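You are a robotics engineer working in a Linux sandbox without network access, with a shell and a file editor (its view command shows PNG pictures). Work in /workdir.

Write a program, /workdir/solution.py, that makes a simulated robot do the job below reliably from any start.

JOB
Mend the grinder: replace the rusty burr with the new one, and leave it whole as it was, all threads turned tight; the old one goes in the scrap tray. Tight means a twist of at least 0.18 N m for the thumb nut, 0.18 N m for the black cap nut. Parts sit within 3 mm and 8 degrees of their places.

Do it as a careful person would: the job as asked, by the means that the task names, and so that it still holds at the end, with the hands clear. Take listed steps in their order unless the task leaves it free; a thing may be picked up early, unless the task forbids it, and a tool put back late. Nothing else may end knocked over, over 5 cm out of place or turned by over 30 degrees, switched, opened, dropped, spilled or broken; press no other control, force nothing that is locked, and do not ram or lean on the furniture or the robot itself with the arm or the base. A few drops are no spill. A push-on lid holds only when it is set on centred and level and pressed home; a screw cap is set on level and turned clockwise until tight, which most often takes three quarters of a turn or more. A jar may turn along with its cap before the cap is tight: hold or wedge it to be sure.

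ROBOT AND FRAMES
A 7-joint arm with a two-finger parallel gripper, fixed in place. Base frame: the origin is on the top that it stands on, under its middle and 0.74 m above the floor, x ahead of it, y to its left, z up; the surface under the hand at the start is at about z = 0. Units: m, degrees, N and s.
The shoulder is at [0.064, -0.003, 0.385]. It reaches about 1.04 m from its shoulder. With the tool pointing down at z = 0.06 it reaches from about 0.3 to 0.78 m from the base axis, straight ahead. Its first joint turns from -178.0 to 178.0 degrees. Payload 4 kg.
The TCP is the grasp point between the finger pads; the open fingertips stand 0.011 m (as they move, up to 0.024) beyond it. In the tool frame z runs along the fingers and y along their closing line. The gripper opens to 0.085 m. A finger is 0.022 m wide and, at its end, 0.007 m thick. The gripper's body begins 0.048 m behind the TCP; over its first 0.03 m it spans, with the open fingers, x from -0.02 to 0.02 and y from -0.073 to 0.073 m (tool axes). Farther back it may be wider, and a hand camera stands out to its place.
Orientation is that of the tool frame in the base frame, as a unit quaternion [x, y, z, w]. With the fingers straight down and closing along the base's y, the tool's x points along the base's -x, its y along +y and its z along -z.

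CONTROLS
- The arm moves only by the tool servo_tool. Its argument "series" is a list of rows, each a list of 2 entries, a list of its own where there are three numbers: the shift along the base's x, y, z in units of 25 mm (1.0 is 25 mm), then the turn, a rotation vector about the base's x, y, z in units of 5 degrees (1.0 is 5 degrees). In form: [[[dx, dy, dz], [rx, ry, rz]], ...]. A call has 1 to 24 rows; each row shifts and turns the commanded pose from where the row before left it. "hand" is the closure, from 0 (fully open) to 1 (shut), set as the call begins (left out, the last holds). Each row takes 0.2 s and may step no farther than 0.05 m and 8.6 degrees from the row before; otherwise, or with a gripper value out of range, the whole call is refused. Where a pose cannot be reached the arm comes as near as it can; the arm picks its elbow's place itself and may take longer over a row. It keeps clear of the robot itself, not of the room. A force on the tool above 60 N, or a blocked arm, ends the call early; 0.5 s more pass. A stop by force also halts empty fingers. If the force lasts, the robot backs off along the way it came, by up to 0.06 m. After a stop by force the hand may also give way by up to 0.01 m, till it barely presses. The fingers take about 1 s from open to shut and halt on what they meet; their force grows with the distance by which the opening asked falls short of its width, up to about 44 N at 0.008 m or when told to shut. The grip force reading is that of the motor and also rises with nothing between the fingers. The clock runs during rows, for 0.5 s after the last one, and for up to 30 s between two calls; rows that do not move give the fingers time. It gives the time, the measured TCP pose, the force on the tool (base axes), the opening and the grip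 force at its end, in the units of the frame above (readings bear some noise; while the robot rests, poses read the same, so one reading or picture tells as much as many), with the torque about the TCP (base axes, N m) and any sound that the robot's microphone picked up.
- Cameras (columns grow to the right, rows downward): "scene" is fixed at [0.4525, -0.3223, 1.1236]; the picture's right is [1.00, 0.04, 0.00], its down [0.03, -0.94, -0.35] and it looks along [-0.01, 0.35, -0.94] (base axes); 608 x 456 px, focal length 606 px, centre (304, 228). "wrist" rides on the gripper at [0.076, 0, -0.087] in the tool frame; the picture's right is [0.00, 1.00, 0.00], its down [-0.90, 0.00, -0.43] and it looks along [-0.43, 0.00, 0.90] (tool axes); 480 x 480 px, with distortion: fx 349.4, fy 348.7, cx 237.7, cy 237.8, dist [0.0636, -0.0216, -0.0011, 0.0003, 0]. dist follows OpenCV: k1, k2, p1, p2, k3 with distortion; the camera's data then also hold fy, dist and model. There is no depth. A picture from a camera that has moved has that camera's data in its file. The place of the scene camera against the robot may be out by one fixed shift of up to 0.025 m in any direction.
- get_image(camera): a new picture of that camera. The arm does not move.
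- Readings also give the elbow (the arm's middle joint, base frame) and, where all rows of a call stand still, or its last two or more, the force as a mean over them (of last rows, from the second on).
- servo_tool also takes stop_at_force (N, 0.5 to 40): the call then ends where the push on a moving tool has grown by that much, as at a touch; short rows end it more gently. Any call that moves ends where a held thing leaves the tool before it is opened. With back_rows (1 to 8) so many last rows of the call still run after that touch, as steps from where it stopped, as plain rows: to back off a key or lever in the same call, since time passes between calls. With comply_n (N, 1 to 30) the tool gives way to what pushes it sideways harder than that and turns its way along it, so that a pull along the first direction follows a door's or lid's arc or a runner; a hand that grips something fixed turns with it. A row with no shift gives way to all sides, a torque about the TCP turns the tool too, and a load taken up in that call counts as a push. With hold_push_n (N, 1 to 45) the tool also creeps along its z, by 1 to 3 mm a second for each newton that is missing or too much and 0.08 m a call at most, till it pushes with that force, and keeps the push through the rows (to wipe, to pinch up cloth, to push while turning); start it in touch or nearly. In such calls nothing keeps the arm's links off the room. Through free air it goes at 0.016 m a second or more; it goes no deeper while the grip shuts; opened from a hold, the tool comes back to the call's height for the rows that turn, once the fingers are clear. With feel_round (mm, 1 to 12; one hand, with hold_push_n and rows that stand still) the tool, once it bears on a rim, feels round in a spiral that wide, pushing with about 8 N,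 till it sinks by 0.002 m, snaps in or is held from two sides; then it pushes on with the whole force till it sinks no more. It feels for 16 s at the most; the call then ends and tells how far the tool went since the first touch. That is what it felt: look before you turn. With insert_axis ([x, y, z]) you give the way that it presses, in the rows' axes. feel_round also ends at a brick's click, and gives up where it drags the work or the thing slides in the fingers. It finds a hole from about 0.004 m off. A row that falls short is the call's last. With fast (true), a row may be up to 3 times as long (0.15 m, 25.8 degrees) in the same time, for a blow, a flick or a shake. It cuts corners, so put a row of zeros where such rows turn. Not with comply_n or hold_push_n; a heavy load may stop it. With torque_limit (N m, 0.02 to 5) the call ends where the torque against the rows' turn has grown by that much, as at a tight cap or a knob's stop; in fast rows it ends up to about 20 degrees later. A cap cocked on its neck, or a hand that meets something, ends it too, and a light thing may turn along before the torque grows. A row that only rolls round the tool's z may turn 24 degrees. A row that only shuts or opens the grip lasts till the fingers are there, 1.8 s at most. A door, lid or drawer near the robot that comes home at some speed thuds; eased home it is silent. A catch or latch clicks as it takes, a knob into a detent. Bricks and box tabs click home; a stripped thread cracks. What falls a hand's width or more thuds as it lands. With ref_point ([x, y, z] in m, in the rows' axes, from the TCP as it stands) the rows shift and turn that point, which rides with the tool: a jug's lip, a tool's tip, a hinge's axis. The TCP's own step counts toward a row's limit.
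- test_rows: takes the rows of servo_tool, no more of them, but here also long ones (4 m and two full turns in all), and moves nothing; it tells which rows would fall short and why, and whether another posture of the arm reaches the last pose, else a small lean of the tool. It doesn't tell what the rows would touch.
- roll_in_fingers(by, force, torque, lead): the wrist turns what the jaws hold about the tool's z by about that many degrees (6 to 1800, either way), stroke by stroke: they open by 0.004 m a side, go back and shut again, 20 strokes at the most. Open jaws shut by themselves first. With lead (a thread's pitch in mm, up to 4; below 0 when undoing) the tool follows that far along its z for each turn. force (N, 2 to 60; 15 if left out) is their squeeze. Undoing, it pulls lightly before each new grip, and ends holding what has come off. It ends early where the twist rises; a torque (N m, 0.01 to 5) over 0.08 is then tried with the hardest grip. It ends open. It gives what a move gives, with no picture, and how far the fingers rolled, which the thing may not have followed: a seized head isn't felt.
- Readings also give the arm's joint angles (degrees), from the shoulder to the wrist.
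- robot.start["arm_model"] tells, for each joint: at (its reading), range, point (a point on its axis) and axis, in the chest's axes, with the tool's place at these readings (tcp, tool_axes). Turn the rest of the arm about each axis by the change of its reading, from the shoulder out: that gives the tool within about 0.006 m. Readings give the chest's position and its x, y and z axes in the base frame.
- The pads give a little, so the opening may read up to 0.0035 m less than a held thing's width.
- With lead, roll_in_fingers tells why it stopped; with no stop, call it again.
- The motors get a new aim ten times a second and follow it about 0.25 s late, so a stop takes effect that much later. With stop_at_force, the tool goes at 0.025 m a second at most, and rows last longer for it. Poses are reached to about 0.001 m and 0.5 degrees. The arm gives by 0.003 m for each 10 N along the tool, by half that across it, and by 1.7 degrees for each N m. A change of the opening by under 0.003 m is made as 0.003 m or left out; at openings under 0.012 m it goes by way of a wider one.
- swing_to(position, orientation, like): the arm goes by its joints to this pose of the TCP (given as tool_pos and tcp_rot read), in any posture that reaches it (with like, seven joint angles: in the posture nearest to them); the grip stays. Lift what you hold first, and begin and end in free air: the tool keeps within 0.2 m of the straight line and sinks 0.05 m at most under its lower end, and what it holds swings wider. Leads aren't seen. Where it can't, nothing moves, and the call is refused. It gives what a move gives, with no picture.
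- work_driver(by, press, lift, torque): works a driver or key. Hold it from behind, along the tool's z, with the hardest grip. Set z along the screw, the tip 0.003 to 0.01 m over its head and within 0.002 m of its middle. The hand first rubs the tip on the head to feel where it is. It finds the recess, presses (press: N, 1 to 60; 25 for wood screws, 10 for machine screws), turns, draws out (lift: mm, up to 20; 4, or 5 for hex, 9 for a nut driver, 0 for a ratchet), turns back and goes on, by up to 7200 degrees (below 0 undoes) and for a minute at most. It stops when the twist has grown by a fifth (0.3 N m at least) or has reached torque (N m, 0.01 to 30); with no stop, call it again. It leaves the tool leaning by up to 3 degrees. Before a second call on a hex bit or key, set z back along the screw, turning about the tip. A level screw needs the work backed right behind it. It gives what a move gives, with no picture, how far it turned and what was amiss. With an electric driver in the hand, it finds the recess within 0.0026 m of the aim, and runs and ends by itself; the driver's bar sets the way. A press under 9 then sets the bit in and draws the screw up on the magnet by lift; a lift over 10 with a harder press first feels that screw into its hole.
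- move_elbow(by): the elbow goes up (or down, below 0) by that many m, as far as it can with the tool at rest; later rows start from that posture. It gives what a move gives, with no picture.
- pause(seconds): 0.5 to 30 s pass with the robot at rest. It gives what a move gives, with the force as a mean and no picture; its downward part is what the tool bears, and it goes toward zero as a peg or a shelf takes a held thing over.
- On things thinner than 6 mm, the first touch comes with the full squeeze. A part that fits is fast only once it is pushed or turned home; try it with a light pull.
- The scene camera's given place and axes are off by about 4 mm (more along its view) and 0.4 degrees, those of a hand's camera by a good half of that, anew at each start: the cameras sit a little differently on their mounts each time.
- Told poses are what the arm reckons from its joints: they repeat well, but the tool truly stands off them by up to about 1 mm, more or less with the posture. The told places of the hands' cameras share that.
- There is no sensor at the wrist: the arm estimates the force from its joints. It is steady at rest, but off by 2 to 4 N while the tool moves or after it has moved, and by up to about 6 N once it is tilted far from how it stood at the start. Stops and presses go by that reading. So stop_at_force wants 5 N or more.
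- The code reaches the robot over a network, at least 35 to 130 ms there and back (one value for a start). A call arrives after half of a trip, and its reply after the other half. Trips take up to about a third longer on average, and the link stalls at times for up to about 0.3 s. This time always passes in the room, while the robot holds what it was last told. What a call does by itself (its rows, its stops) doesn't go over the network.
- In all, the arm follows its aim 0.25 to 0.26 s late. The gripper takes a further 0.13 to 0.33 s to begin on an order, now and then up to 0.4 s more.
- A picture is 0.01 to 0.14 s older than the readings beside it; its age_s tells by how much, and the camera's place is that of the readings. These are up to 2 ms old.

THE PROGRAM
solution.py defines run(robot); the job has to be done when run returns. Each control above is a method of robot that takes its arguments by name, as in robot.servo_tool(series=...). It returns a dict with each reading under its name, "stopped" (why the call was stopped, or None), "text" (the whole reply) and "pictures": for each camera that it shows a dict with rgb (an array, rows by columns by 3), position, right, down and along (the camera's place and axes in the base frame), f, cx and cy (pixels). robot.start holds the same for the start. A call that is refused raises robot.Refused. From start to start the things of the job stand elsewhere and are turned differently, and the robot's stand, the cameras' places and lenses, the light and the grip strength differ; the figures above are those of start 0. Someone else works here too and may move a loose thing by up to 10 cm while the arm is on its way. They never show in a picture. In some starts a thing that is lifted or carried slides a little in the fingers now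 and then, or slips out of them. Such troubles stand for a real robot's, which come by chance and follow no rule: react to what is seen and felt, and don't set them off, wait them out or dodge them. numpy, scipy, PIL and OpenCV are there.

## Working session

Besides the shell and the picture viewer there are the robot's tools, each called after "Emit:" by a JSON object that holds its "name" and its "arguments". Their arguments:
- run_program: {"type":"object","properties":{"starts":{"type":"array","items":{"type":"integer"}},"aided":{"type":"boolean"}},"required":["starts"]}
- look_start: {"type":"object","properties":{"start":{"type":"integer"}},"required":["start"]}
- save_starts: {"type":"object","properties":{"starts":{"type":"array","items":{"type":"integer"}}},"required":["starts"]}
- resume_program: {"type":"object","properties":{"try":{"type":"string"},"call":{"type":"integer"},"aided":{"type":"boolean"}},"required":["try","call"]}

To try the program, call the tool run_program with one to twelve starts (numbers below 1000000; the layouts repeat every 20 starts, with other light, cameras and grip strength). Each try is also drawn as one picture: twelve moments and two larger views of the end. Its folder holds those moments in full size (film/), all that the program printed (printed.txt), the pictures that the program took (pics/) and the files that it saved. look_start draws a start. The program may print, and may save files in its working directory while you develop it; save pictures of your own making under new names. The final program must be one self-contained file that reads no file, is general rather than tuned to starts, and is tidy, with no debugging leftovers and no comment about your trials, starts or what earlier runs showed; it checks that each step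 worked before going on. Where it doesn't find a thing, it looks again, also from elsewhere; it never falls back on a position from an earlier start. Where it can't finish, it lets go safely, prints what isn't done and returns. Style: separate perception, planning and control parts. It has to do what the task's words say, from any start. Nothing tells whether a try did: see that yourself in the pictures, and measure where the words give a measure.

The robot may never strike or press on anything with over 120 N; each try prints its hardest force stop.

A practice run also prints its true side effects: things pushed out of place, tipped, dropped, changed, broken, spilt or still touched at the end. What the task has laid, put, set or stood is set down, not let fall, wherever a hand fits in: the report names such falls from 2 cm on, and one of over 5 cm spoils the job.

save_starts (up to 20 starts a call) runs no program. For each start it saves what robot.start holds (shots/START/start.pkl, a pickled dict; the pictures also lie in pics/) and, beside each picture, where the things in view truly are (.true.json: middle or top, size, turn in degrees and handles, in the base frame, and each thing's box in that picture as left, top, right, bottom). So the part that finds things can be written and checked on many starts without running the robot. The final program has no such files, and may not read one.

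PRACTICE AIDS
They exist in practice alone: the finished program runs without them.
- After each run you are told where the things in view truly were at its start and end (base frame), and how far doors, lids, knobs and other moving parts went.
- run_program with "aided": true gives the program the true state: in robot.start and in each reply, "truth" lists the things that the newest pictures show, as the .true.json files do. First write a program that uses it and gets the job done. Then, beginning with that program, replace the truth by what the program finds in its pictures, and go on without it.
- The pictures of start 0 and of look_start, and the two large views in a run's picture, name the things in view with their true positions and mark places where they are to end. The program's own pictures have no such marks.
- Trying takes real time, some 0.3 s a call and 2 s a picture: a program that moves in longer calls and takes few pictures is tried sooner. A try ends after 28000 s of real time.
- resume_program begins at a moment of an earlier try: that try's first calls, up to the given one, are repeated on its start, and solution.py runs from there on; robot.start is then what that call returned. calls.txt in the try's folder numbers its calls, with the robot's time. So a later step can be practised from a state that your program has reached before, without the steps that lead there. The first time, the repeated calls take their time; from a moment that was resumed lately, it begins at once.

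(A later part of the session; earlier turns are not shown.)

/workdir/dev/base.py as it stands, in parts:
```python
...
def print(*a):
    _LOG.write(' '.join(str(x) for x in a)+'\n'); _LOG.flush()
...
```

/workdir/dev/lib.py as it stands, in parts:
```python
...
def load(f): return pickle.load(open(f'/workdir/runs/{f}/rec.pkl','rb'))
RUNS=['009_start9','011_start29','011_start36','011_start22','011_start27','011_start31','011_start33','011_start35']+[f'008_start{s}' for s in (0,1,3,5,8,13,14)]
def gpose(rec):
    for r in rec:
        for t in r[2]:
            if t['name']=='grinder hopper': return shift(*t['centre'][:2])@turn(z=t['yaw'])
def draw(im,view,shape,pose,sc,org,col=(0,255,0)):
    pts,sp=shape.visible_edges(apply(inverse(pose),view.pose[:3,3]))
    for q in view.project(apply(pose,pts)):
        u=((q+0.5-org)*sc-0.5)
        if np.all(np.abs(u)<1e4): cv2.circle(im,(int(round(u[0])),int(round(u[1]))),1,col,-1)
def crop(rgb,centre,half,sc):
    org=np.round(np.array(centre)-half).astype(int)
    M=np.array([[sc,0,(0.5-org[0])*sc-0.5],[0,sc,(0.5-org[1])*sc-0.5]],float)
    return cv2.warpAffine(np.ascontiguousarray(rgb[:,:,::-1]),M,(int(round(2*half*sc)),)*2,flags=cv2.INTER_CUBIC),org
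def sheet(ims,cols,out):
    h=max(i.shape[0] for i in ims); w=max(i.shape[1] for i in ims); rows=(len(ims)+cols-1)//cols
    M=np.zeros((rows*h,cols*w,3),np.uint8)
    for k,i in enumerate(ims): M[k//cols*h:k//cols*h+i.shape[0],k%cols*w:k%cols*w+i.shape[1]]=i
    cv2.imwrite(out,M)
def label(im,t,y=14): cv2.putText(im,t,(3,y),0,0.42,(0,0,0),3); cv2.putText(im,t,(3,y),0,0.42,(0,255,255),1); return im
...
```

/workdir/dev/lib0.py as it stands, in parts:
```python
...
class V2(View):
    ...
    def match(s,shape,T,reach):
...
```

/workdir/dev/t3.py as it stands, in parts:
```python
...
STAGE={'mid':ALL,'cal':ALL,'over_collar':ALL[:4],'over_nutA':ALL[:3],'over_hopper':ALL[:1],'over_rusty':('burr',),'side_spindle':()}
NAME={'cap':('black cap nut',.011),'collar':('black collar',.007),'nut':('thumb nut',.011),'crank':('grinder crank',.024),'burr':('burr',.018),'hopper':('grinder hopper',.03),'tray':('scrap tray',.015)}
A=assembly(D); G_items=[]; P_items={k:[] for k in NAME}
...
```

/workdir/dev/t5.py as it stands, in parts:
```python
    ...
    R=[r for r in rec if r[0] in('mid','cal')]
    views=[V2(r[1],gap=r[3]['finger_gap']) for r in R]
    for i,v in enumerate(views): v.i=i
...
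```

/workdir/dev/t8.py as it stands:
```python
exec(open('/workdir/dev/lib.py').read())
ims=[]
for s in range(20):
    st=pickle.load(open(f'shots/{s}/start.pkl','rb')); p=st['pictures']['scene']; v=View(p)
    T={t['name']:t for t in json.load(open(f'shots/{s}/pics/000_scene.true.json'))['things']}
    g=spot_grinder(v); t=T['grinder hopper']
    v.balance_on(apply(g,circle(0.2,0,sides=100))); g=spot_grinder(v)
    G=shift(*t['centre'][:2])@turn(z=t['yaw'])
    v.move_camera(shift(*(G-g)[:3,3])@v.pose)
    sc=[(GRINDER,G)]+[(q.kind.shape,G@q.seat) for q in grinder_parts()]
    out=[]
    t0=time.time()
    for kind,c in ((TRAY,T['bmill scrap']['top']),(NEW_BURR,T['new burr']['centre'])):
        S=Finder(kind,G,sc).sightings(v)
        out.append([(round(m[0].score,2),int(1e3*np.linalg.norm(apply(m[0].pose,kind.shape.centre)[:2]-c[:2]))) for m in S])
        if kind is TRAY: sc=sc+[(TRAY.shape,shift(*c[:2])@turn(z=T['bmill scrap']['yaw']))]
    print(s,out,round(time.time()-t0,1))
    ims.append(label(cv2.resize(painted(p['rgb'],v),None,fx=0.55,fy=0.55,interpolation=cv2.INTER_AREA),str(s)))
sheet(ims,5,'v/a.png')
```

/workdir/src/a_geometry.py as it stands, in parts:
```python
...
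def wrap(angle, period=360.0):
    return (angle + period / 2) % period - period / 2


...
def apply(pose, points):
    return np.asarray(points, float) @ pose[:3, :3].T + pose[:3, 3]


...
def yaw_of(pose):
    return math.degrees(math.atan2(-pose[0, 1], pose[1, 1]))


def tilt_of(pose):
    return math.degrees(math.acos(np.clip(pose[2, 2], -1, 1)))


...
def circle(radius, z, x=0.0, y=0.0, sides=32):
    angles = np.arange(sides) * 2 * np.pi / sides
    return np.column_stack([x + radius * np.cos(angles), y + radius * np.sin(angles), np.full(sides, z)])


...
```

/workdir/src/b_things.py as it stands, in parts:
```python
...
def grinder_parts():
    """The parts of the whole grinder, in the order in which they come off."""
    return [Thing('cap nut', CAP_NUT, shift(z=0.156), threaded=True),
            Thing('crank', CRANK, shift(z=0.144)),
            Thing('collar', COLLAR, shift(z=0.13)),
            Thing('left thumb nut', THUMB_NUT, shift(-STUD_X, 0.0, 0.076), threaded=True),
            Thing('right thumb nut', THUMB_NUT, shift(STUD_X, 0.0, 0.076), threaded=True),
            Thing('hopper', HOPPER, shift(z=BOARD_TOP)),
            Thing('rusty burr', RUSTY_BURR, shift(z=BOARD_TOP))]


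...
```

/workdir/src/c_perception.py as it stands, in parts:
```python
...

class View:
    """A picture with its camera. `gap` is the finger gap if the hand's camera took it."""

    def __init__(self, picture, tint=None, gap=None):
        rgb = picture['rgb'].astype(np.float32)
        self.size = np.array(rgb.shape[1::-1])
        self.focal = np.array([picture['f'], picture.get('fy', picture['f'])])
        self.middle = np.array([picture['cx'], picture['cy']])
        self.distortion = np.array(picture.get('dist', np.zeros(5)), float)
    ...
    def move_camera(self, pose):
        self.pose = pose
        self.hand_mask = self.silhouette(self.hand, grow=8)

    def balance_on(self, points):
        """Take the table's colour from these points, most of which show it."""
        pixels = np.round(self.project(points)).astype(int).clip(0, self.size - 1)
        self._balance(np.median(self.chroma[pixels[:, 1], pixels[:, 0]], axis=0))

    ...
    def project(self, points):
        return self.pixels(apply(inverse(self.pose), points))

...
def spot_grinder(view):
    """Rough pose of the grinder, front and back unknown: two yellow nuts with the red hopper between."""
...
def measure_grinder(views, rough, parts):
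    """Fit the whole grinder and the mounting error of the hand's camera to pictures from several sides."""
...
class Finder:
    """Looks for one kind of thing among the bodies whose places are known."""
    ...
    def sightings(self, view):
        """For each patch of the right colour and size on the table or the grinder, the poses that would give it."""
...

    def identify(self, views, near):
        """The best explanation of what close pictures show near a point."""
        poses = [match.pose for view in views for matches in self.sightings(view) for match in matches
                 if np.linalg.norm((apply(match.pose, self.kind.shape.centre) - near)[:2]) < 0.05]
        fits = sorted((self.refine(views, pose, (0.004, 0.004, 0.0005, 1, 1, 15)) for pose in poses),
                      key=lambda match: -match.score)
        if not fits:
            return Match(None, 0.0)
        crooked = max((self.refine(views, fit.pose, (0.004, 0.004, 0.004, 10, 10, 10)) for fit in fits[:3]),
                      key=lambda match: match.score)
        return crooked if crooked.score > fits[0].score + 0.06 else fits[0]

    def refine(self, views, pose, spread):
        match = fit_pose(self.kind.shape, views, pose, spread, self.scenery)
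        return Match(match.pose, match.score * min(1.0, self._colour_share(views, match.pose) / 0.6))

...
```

View /workdir/v/a.png

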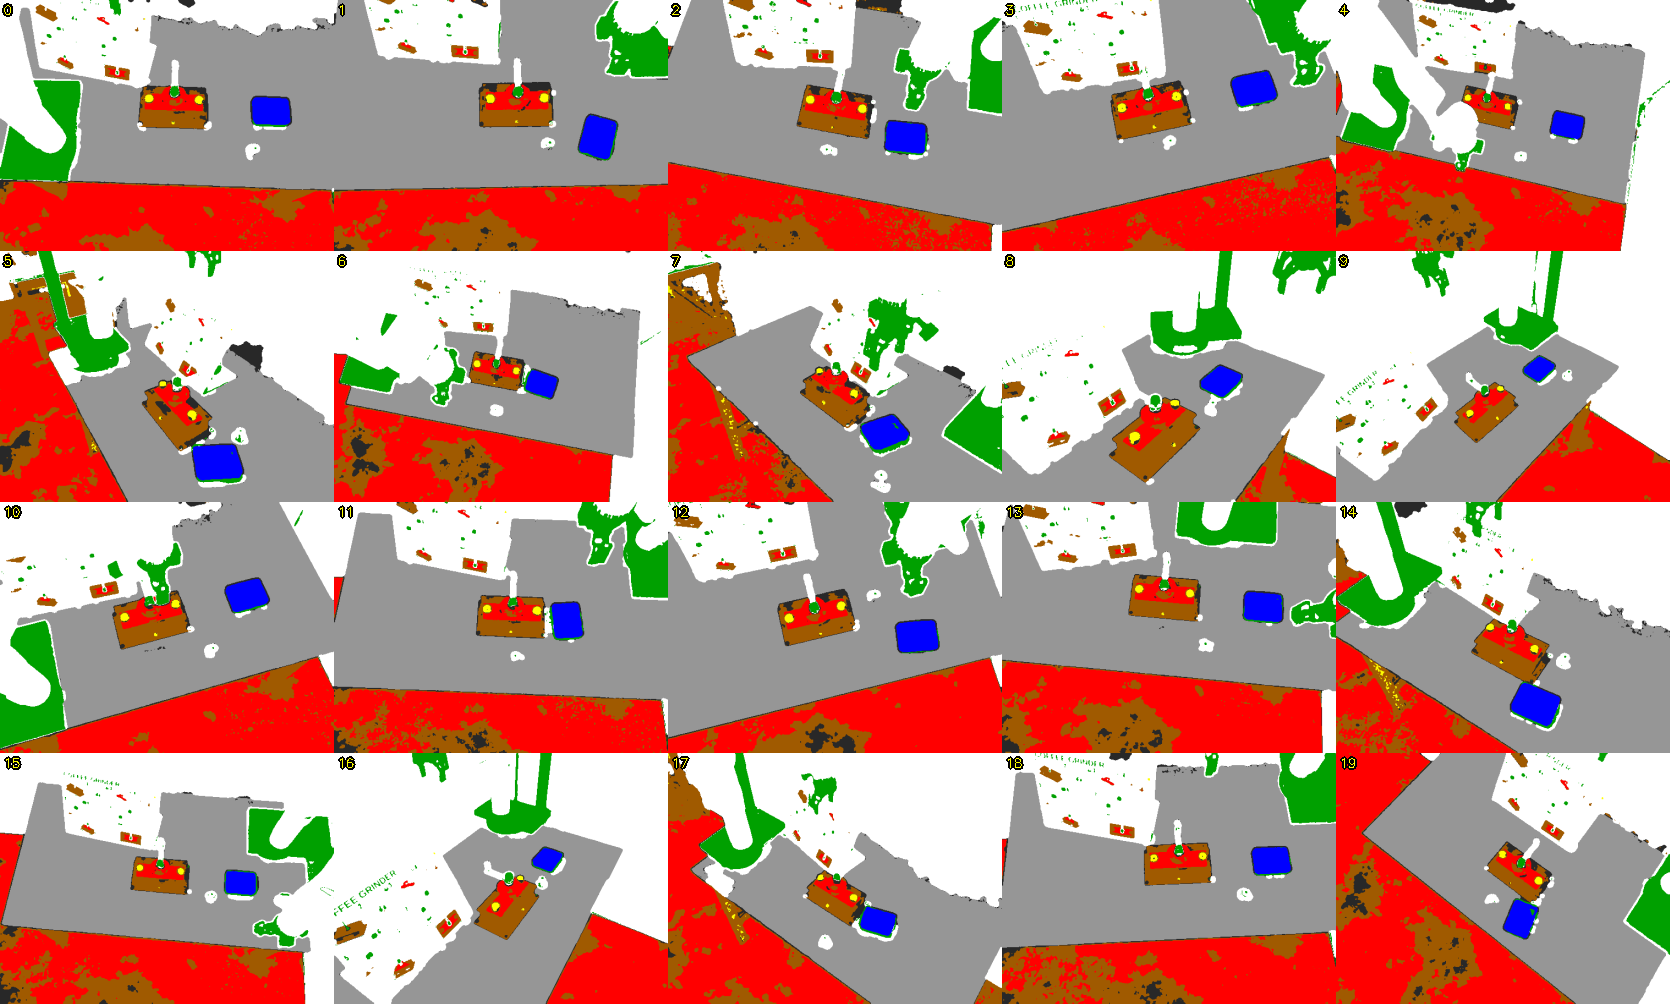

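```bash
cd /workdir && python3 - <<'E'
s=open('src/c_perception.py').read()
s=s.replace('''    def identify(self, views, near):''','''    def candidates(self, view):
        """Places worth a closer look, the likeliest first."""
        fits = [self.refine([view], matches[0].pose, ON_LEVEL) for matches in self.sightings(view)]
        return sorted(fits, key=lambda match: -match.score)

    def identify(self, views, near):''').replace("(0.004, 0.004, 0.0005, 1, 1, 15)) for pose","ON_LEVEL) for pose").replace("fit.pose, (0.004, 0.004, 0.004, 10, 10, 10))","fit.pose, CROOKED)")
s=s.replace('''class View:''','''# How far a pose may be off before a fit: along and about x, y and z.
ON_LEVEL = (0.004, 0.004, 0.0005, 1, 1, 15)
CROOKED = (0.004, 0.004, 0.004, 10, 10, 10)


class View:''')
open('src/c_perception.py','w').write(s)
s=open('dev/t8.py').read()
s=s.replace(".sightings(v)",".candidates(v)").replace("round(m[0].score,2)","round(float(m.score),2)").replace("m[0].pose","m.pose")
open('dev/t8.py','w').write(s)
E
python3 dev/t8.py
cat > dev/t9.py <<'E'
exec(open('/workdir/dev/lib.py').read())
KIND=dict(cap=(CAP_NUT,'black cap nut'),crank=(CRANK,'grinder crank'),collar=(COLLAR,'black collar'),nutA=(THUMB_NUT,'thumb nut'),nutB=(THUMB_NUT,'thumb nut'),hopper=(HOPPER,'grinder hopper'),rusty=(RUSTY_BURR,'rusty burr'),new=(NEW_BURR,'new burr'))
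ORDER=['cap','crank','collar','nutA','nutB','hopper','rusty','new']
def setup(run):
    rec=load(run); G0=gpose(rec)
    v0=View(rec[0][1],gap=rec[0][3]['finger_gap']); v0.balance_on(apply(G0,circle(0.2,0,sides=100))); tint=v0.tint
    vs=[View(r[1],tint,r[3]['finger_gap']) for r in rec if r[0] in('mid','cal')]
    rough=spot_grinder(vs[0])
    m,corr=measure_grinder(vs,rough,grinder_parts())
    def V(r):
        v=View(r[1],tint,r[3]['finger_gap']); v.move_camera(v.pose@corr); return v
    return rec,G0,m,corr,V
if __name__=='__main__' and sys.argv[0].endswith('t9.py'):
  ims=[]
  for run in sys.argv[1:]:
    rec,G0,m,corr,V=setup('011_start'+run); G=m.pose
    print(run,'score',round(m.score,2),(G-G0)[:3,3]*1e3,round(wrap(yaw_of(G)-yaw_of(G0)),2))
    for i,r in enumerate(rec):
        if r[0].startswith('view_') and not rec[i-1][0].startswith('view_'):
            n=r[0][5:]; kind,name=KIND[n]; vs=[V(rec[i+1]),V(rec[i+2])]
            c=min([t for t in rec[i+1][2]+rec[i+2][2] if t['name']==name],key=lambda t:np.linalg.norm(np.subtract(t['centre'],vs[0].tool[:3,3])[:2]))
            sc=[(GRINDER,G)]+[(q.kind.shape,G@q.seat) for q in grinder_parts()[ORDER.index(n)+1:]]
            t0=time.time(); f=Finder(kind,G,sc); b=f.identify(vs,np.array(c['centre']))
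            far=f.candidates(V(r))
            far=[(round(float(m.score),2),int(1e3*np.linalg.norm(apply(m.pose,kind.shape.centre)[:2]-c['centre'][:2]))) for m in far]
            riv=''
            if kind.colour in('black','steel'):
                k2={CAP_NUT:COLLAR,COLLAR:CAP_NUT,CRANK:NEW_BURR,NEW_BURR:CRANK}[kind]; riv=round(Finder(k2,G,sc).identify(vs,np.array(c['centre'])).score,2)
            if b.pose is None: print('  ',n,'NONE',c,far); continue
            print('  ',n,round(b.score,2),'rival',riv,(apply(b.pose,kind.shape.centre)-c['centre'])*1e3,'tilt',round(tilt_of(b.pose)),c['tilt'],'yaw',round(yaw_of(b.pose)),c['yaw'],round(time.time()-t0,1),far)
            h=130 if n in('crank','hopper') else 65
            im,org=crop(rec[i+1][1]['rgb'],vs[0].project(np.array([c['centre']]))[0],h,104/h); draw(im,vs[0],kind.shape,b.pose,104/h,org); ims.append(label(im,f'{run} {n} {b.score:.2f}'))
  sheet(ims,9,'v/b.png')
E
python3 dev/t9.py 29 36 22 27 31 33 35
```

```text
0 [[(0.49, 3)], [(0.33, 1), (0.19, 185), (0.15, 389), (0.13, 92), (0.1, 125)]] 0.3
1 [[(0.54, 3)], [(0.27, 3), (0.14, 72), (0.1, 176), (0.07, 928)]] 0.3
2 [[(0.57, 2)], [(0.36, 4), (0.16, 199), (0.14, 302), (0.1, 207), (0.06, 320), (0.05, 225)]] 0.3
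3 [[(0.55, 4)], [(0.52, 1), (0.29, 526), (0.17, 277), (0.09, 171)]] 0.3
4 [[(0.57, 2)], [(0.42, 8), (0.18, 232), (0.15, 239), (0.12, 173), (0.11, 131)]] 0.3
5 [[(0.54, 5)], [(0.37, 23), (0.2, 92), (0.2, 181), (0.18, 177), (0.16, 133)]] 0.3
6 [[(0.55, 3)], [(0.31, 8), (0.22, 154), (0.22, 220)]] 0.2
7 [[(0.42, 1)], [(0.32, 8), (0.23, 208), (0.15, 262), (0.13, 127), (0.12, 131)]] 0.3
8 [[(0.53, 7)], [(0.29, 8), (0.17, 111), (0.09, 340)]] 0.2
9 [[(0.59, 7)], [(0.45, 5), (0.16, 92)]] 0.2
10 [[(0.51, 6)], [(0.32, 2), (0.16, 184), (0.13, 109), (0.07, 245)]] 0.3
11 [[(0.53, 1)], [(0.3, 4), (0.19, 183), (0.08, 208)]] 0.2
12 [[(0.59, 5)], [(0.3, 5), (0.22, 123)]] 0.2
13 [[(0.57, 5)], [(0.35, 8), (0.15, 100), (0.14, 754), (0.09, 565), (0.06, 248)]] 0.3
14 [[(0.53, 1)], [(0.38, 4), (0.13, 258), (0.13, 141), (0.1, 59), (0.04, 247)]] 0.3
15 [[(0.61, 1)], [(0.41, 5), (0.23, 129), (0.14, 107)]] 0.2
16 [[(0.54, 0)], [(0.46, 4), (0.19, 124)]] 0.2
17 [[(0.54, 2)], [(0.38, 20), (0.17, 242), (0.12, 654), (0.12, 226)]] 0.3
18 [[(0.54, 1)], [(0.46, 11), (0.15, 135), (0.1, 120), (0.09, 146)]] 0.3
19 [[(0.65, 1)], [(0.34, 3), (0.27, 245), (0.26, 181), (0.17, 744), (0.11, 131), (0.07, 188), (0.06, 182)]] 0.4
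29 score 0.54 [0.55 0.87 0.12] -0.2
   cap 0.46 rival 0.21 [0.18 0.94 0.22] tilt 0 0 yaw 1 -124.0 0.8 [(0.5, 0)]
   crank 0.21 rival 0.15 [-1.3  -2.9   0.65] tilt 85 82 yaw 85 171.0 1.6 [(0.26, 4), (0.16, 217), (0.12, 325)]
   collar 0.57 rival 0.26 [0.04 0.35 0.7 ] tilt 0 0 yaw -2 147.0 0.8 [(0.47, 0), (0.2, 99)]
   nutA 0.43 rival  [0.59 0.35 0.16] tilt 89 90 yaw -11 79.0 0.5 [(0.35, 1)]
   nutB 0.53 rival  [0.58 0.19 0.48] tilt 0 0 yaw -1 -141.0 0.4 [(0.22, 2)]
   hopper 0.23 rival  [ -3.24   0.12 -10.99] tilt 2 9 yaw -1 178.0 0.7 [(0.23, 9), (0.18, 143)]
   rusty 0.36 rival  [-0.24 -0.04  0.65] tilt 2 0 yaw 57 147.0 0.8 [(0.41, 1), (0.15, 239)]
   new 0.37 rival 0.0 [0.93 0.56 1.12] tilt 1 0 yaw 26 26.0 2.5 [(0.3, 8), (0.15, 274)]
36 score 0.62 [ 0.38 -0.76 -0.29] -0.04
   cap 0.56 rival 0.23 [ 0.26 -0.54  0.25] tilt 0 0 yaw 2 -124.0 0.9 [(0.53, 1)]
   crank 0.58 rival 0.12 [ 0.32 -0.16  1.23] tilt 0 0 yaw 90 180.0 3.1 [(0.66, 0), (0.11, 139), (0.11, 145), (0.11, 217), (0.09, 395), (0.09, 179)]
   collar 0.31 rival 0.29 [ 1.17 -1.68 -6.55] tilt 1 30 yaw 7 160.0 1.0 [(0.4, 1), (0.22, 101)]
   nutA 0.56 rival  [ 0.23 -1.1   0.46] tilt 0 0 yaw -2 -127.0 0.5 [(0.24, 4)]
   nutB 0.61 rival  [ 0.74 -0.65  0.36] tilt 0 0 yaw -5 -128.0 0.5 [(0.3, 103), (0.24, 4)]
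   hopper 0.21 rival  [ -8.81  -4.79 -21.03] tilt 3 0 yaw -1 180.0 0.7 [(0.36, 6), (0.2, 146)]
   rusty 0.41 rival  [-0.55 -0.44  0.37] tilt 2 0 yaw 57 147.0 0.8 [(0.44, 2)]
   new 0.14 rival 0.0 [ 6.23 -3.7  -1.2 ] tilt 107 0 yaw 44 102.0 2.3 [(0.25, 4), (0.24, 114), (0.09, 403), (0.01, 114), (0.01, 418)]
22 score 0.59 [-0.8  -2.23  0.06] 0.05
   crank 0.6 rival 0.0 [-0.78 -2.24  1.36] tilt 1 0 yaw 92 -178.0 2.8 [(0.6, 2), (0.13, 155), (0.05, 413)]
   collar 0.66 rival 0.32 [-0.15 -2.19  0.66] tilt 0 0 yaw -1 106.0 1.0 [(0.61, 2), (0.2, 396)]
   nutA 0.48 rival  [-0.1  -2.17  0.32] tilt 90 90 yaw 178 -92.0 0.5 [(0.43, 1)]
   nutB 0.51 rival  [ 0.2  -1.63  0.53] tilt 90 90 yaw -174 -85.0 0.5 [(0.44, 0), (0.28, 173)]
   hopper 0.17 rival  [ 10.03  -8.   -23.26] tilt 2 14 yaw 6 -175.0 0.6 [(0.23, 14)]
   rusty 0.36 rival  [ 0.14 -1.6  -0.44] tilt 106 109 yaw 168 24.0 0.8 [(0.35, 3)]
   new 0.23 rival 0.0 [-5.48 -6.44 -1.21] tilt 107 0 yaw 152 127.0 4.5 [(0.15, 6), (0.13, 89), (0.1, 426), (0.09, 126), (0.06, 422), (0.01, 153), (0.0, 232)]
   new 0.24 rival 0.0 [-5.4  -7.53  0.32] tilt 2 0 yaw 46 81.0 3.0 [(0.29, 6), (0.18, 114), (0.1, 417), (0.1, 425), (0.04, 254), (0.01, 144)]
27 score 0.57 [ 0.41 -0.22  0.02] -0.22
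   cap 0.43 rival 0.29 [ 0.36 -0.32  0.79] tilt 179 180 yaw 0 -40.0 1.0 [(0.5, 3), (0.07, 343)]
   crank 0.59 rival 0.11 [ 1.02 -0.1   1.13] tilt 83 82 yaw 100 -170.0 3.1 [(0.65, 1), (0.2, 298), (0.19, 115)]
   collar 0.3 rival 0.25 [ 2.05  0.04 -7.07] tilt 1 35 yaw 1 146.0 0.9 [(0.4, 2)]
   nutA 0.51 rival  [ 0.31 -0.54  0.17] tilt 90 90 yaw 161 -109.0 0.5 [(0.55, 0)]
   nutB 0.29 rival  [-1.05 -1.29  1.32] tilt 90 58 yaw 91 -102.0 0.5 [(0.33, 2)]
   hopper 0.13 rival  [-7.02 -2.36 -7.25] tilt 1 74 yaw 151 -177.0 0.7 [(0.14, 17), (0.06, 93)]
   rusty 0.24 rival  [-0.35  1.53 -9.66] tilt 107 32 yaw 165 141.0 0.9 [(0.34, 321), (0.29, 3)]
   new 0.35 rival 0.0 [ 0.71 -0.51  1.27] tilt 0 0 yaw 69 71.0 1.9 [(0.21, 3), (0.16, 235), (0.11, 102)]
   new 0.36 rival 0.0 [-0.71 -0.62  0.48] tilt 1 0 yaw 3 5.0 2.3 [(0.24, 5), (0.17, 376)]
31 score 0.53 [-0.76 -0.58 -0.22] -0.15
   cap 0.61 rival 0.22 [-0.12 -0.31  0.58] tilt 91 90 yaw -106 -16.0 1.0 [(0.55, 0), (0.18, 413), (0.17, 418)]
   crank 0.46 rival 0.0 [-0.87 -1.1   0.59] tilt 82 82 yaw 101 -169.0 4.0 [(0.51, 0), (0.22, 164), (0.16, 430), (0.15, 427), (0.08, 83), (0.07, 201), (0.0, 248)]
   collar 0.57 rival 0.26 [-0.7  -0.67  0.3 ] tilt 0 180 yaw -2 -94.0 1.1 [(0.52, 0), (0.3, 428), (0.3, 431), (0.15, 132), (0.06, 227)]
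   nutA 0.38 rival  [-0.75 -0.27  0.24] tilt 90 90 yaw -157 113.0 0.5 [(0.32, 4)]
   nutB 0.43 rival  [-0.83 -1.18 -0.18] tilt 89 90 yaw -145 125.0 0.5 [(0.26, 254), (0.16, 6)]
   hopper 0.14 rival  [  6.73  -7.99 -18.26] tilt 1 12 yaw 5 -175.0 0.5 [(0.12, 13)]
   new 0.17 rival 0.0 [-4.58 -6.63  0.1 ] tilt 2 0 yaw 52 75.0 5.9 [(0.26, 215), (0.24, 413), (0.2, 6), (0.2, 417), (0.15, 117), (0.15, 138), (0.13, 159), (0.12, 156), (0.05, 121), (0.04, 257), (0.03, 226)]
   new 0.12 rival 0.0 [-0.5  -0.55  0.31] tilt 180 0 yaw -18 71.0 2.8 [(0.29, 212), (0.21, 426), (0.18, 418), (0.16, 4), (0.16, 241), (0.16, 83), (0.07, 176)]
33 score 0.62 [-1.35 -0.96 -0.17] -0.21
   cap 0.61 rival 0.29 [-2.42 -1.32  0.57] tilt 90 86 yaw 55 134.0 0.8 [(0.37, 4), (0.28, 404), (0.17, 403)]
   crank 0.48 rival 0.0 [-2.51 -2.    0.22] tilt 83 82 yaw 15 105.0 1.7 [(0.61, 2), (0.29, 335)]
   collar 0.64 rival 0.31 [-1.61 -1.16  0.68] tilt 0 180 yaw 2 -71.0 0.7 [(0.63, 2), (0.31, 122)]
   nutA 0.51 rival  [-1.31 -0.89  0.24] tilt 179 180 yaw 3 -148.0 0.4 [(0.45, 1)]
   nutB 0.52 rival  [-0.71 -1.35  0.46] tilt 90 90 yaw -88 2.0 0.4 [(0.56, 1)]
   hopper 0.56 rival  [-1.61 -0.91  0.06] tilt 0 0 yaw 90 90.0 0.5 [(0.67, 2)]
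   rusty 0.4 rival  [-1.49 -2.18  0.98] tilt 2 0 yaw 33 -146.0 0.7 [(0.37, 4)]
   new 0.15 rival 0.0 [-1.   -1.12  0.43] tilt 180 0 yaw -13 77.0 2.3 [(0.22, 3), (0.09, 198), (0.05, 151)]
   new 0.18 rival 0.0 [-2.23  0.44 -1.12] tilt 106 0 yaw -89 170.0 1.6 [(0.29, 224), (0.22, 3), (0.19, 392)]
35 score 0.54 [ 0.27 -0.08 -0.24] -0.19
   cap 0.56 rival 0.22 [ 0.18 -0.82  0.86] tilt 0 0 yaw 3 164.0 0.9 [(0.37, 0)]
   crank 0.51 rival 0.0 [-1.5  -0.16  0.15] tilt 82 82 yaw -15 76.0 3.4 [(0.54, 1), (0.31, 142), (0.24, 209), (0.14, 415), (0.12, 188)]
   collar 0.61 rival 0.27 [ 0.37 -0.03  1.08] tilt 0 0 yaw -4 129.0 1.0 [(0.62, 0), (0.21, 62)]
   nutA 0.42 rival  [-0.59 -0.    1.92] tilt 90 90 yaw -160 -70.0 0.5 [(0.13, 8)]
   nutB 0.46 rival  [ 0.66 -0.76  1.93] tilt 90 90 yaw 93 4.0 0.5 [(0.52, 74), (0.47, 0)]
   hopper 0.23 rival  [ -1.42   3.53 -10.01] tilt 2 8 yaw 84 85.0 0.7 [(0.26, 9), (0.17, 138)]
   rusty 0.38 rival  [ 0.13 -0.7   1.86] tilt 0 0 yaw 65 66.0 0.8 [(0.43, 0)]
   new 0.14 rival 0.0 [-4.51  3.79 -1.17] tilt 106 0 yaw -137 93.0 2.6 [(0.12, 134), (0.12, 4), (0.03, 170)]
   new NONE {'name': 'new burr', 'centre': [0.296, -0.349, 0.018], 'size': [0.044, 0.044, 0.036], 'yaw': 51.0, 'tilt': 0, 'foot_top_z': [0.0, 0.036]} [(0.28, 5), (0.11, 129), (0.09, 145), (0.08, 102), (0.07, 145), (0.06, 100), (0.01, 85)]
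```

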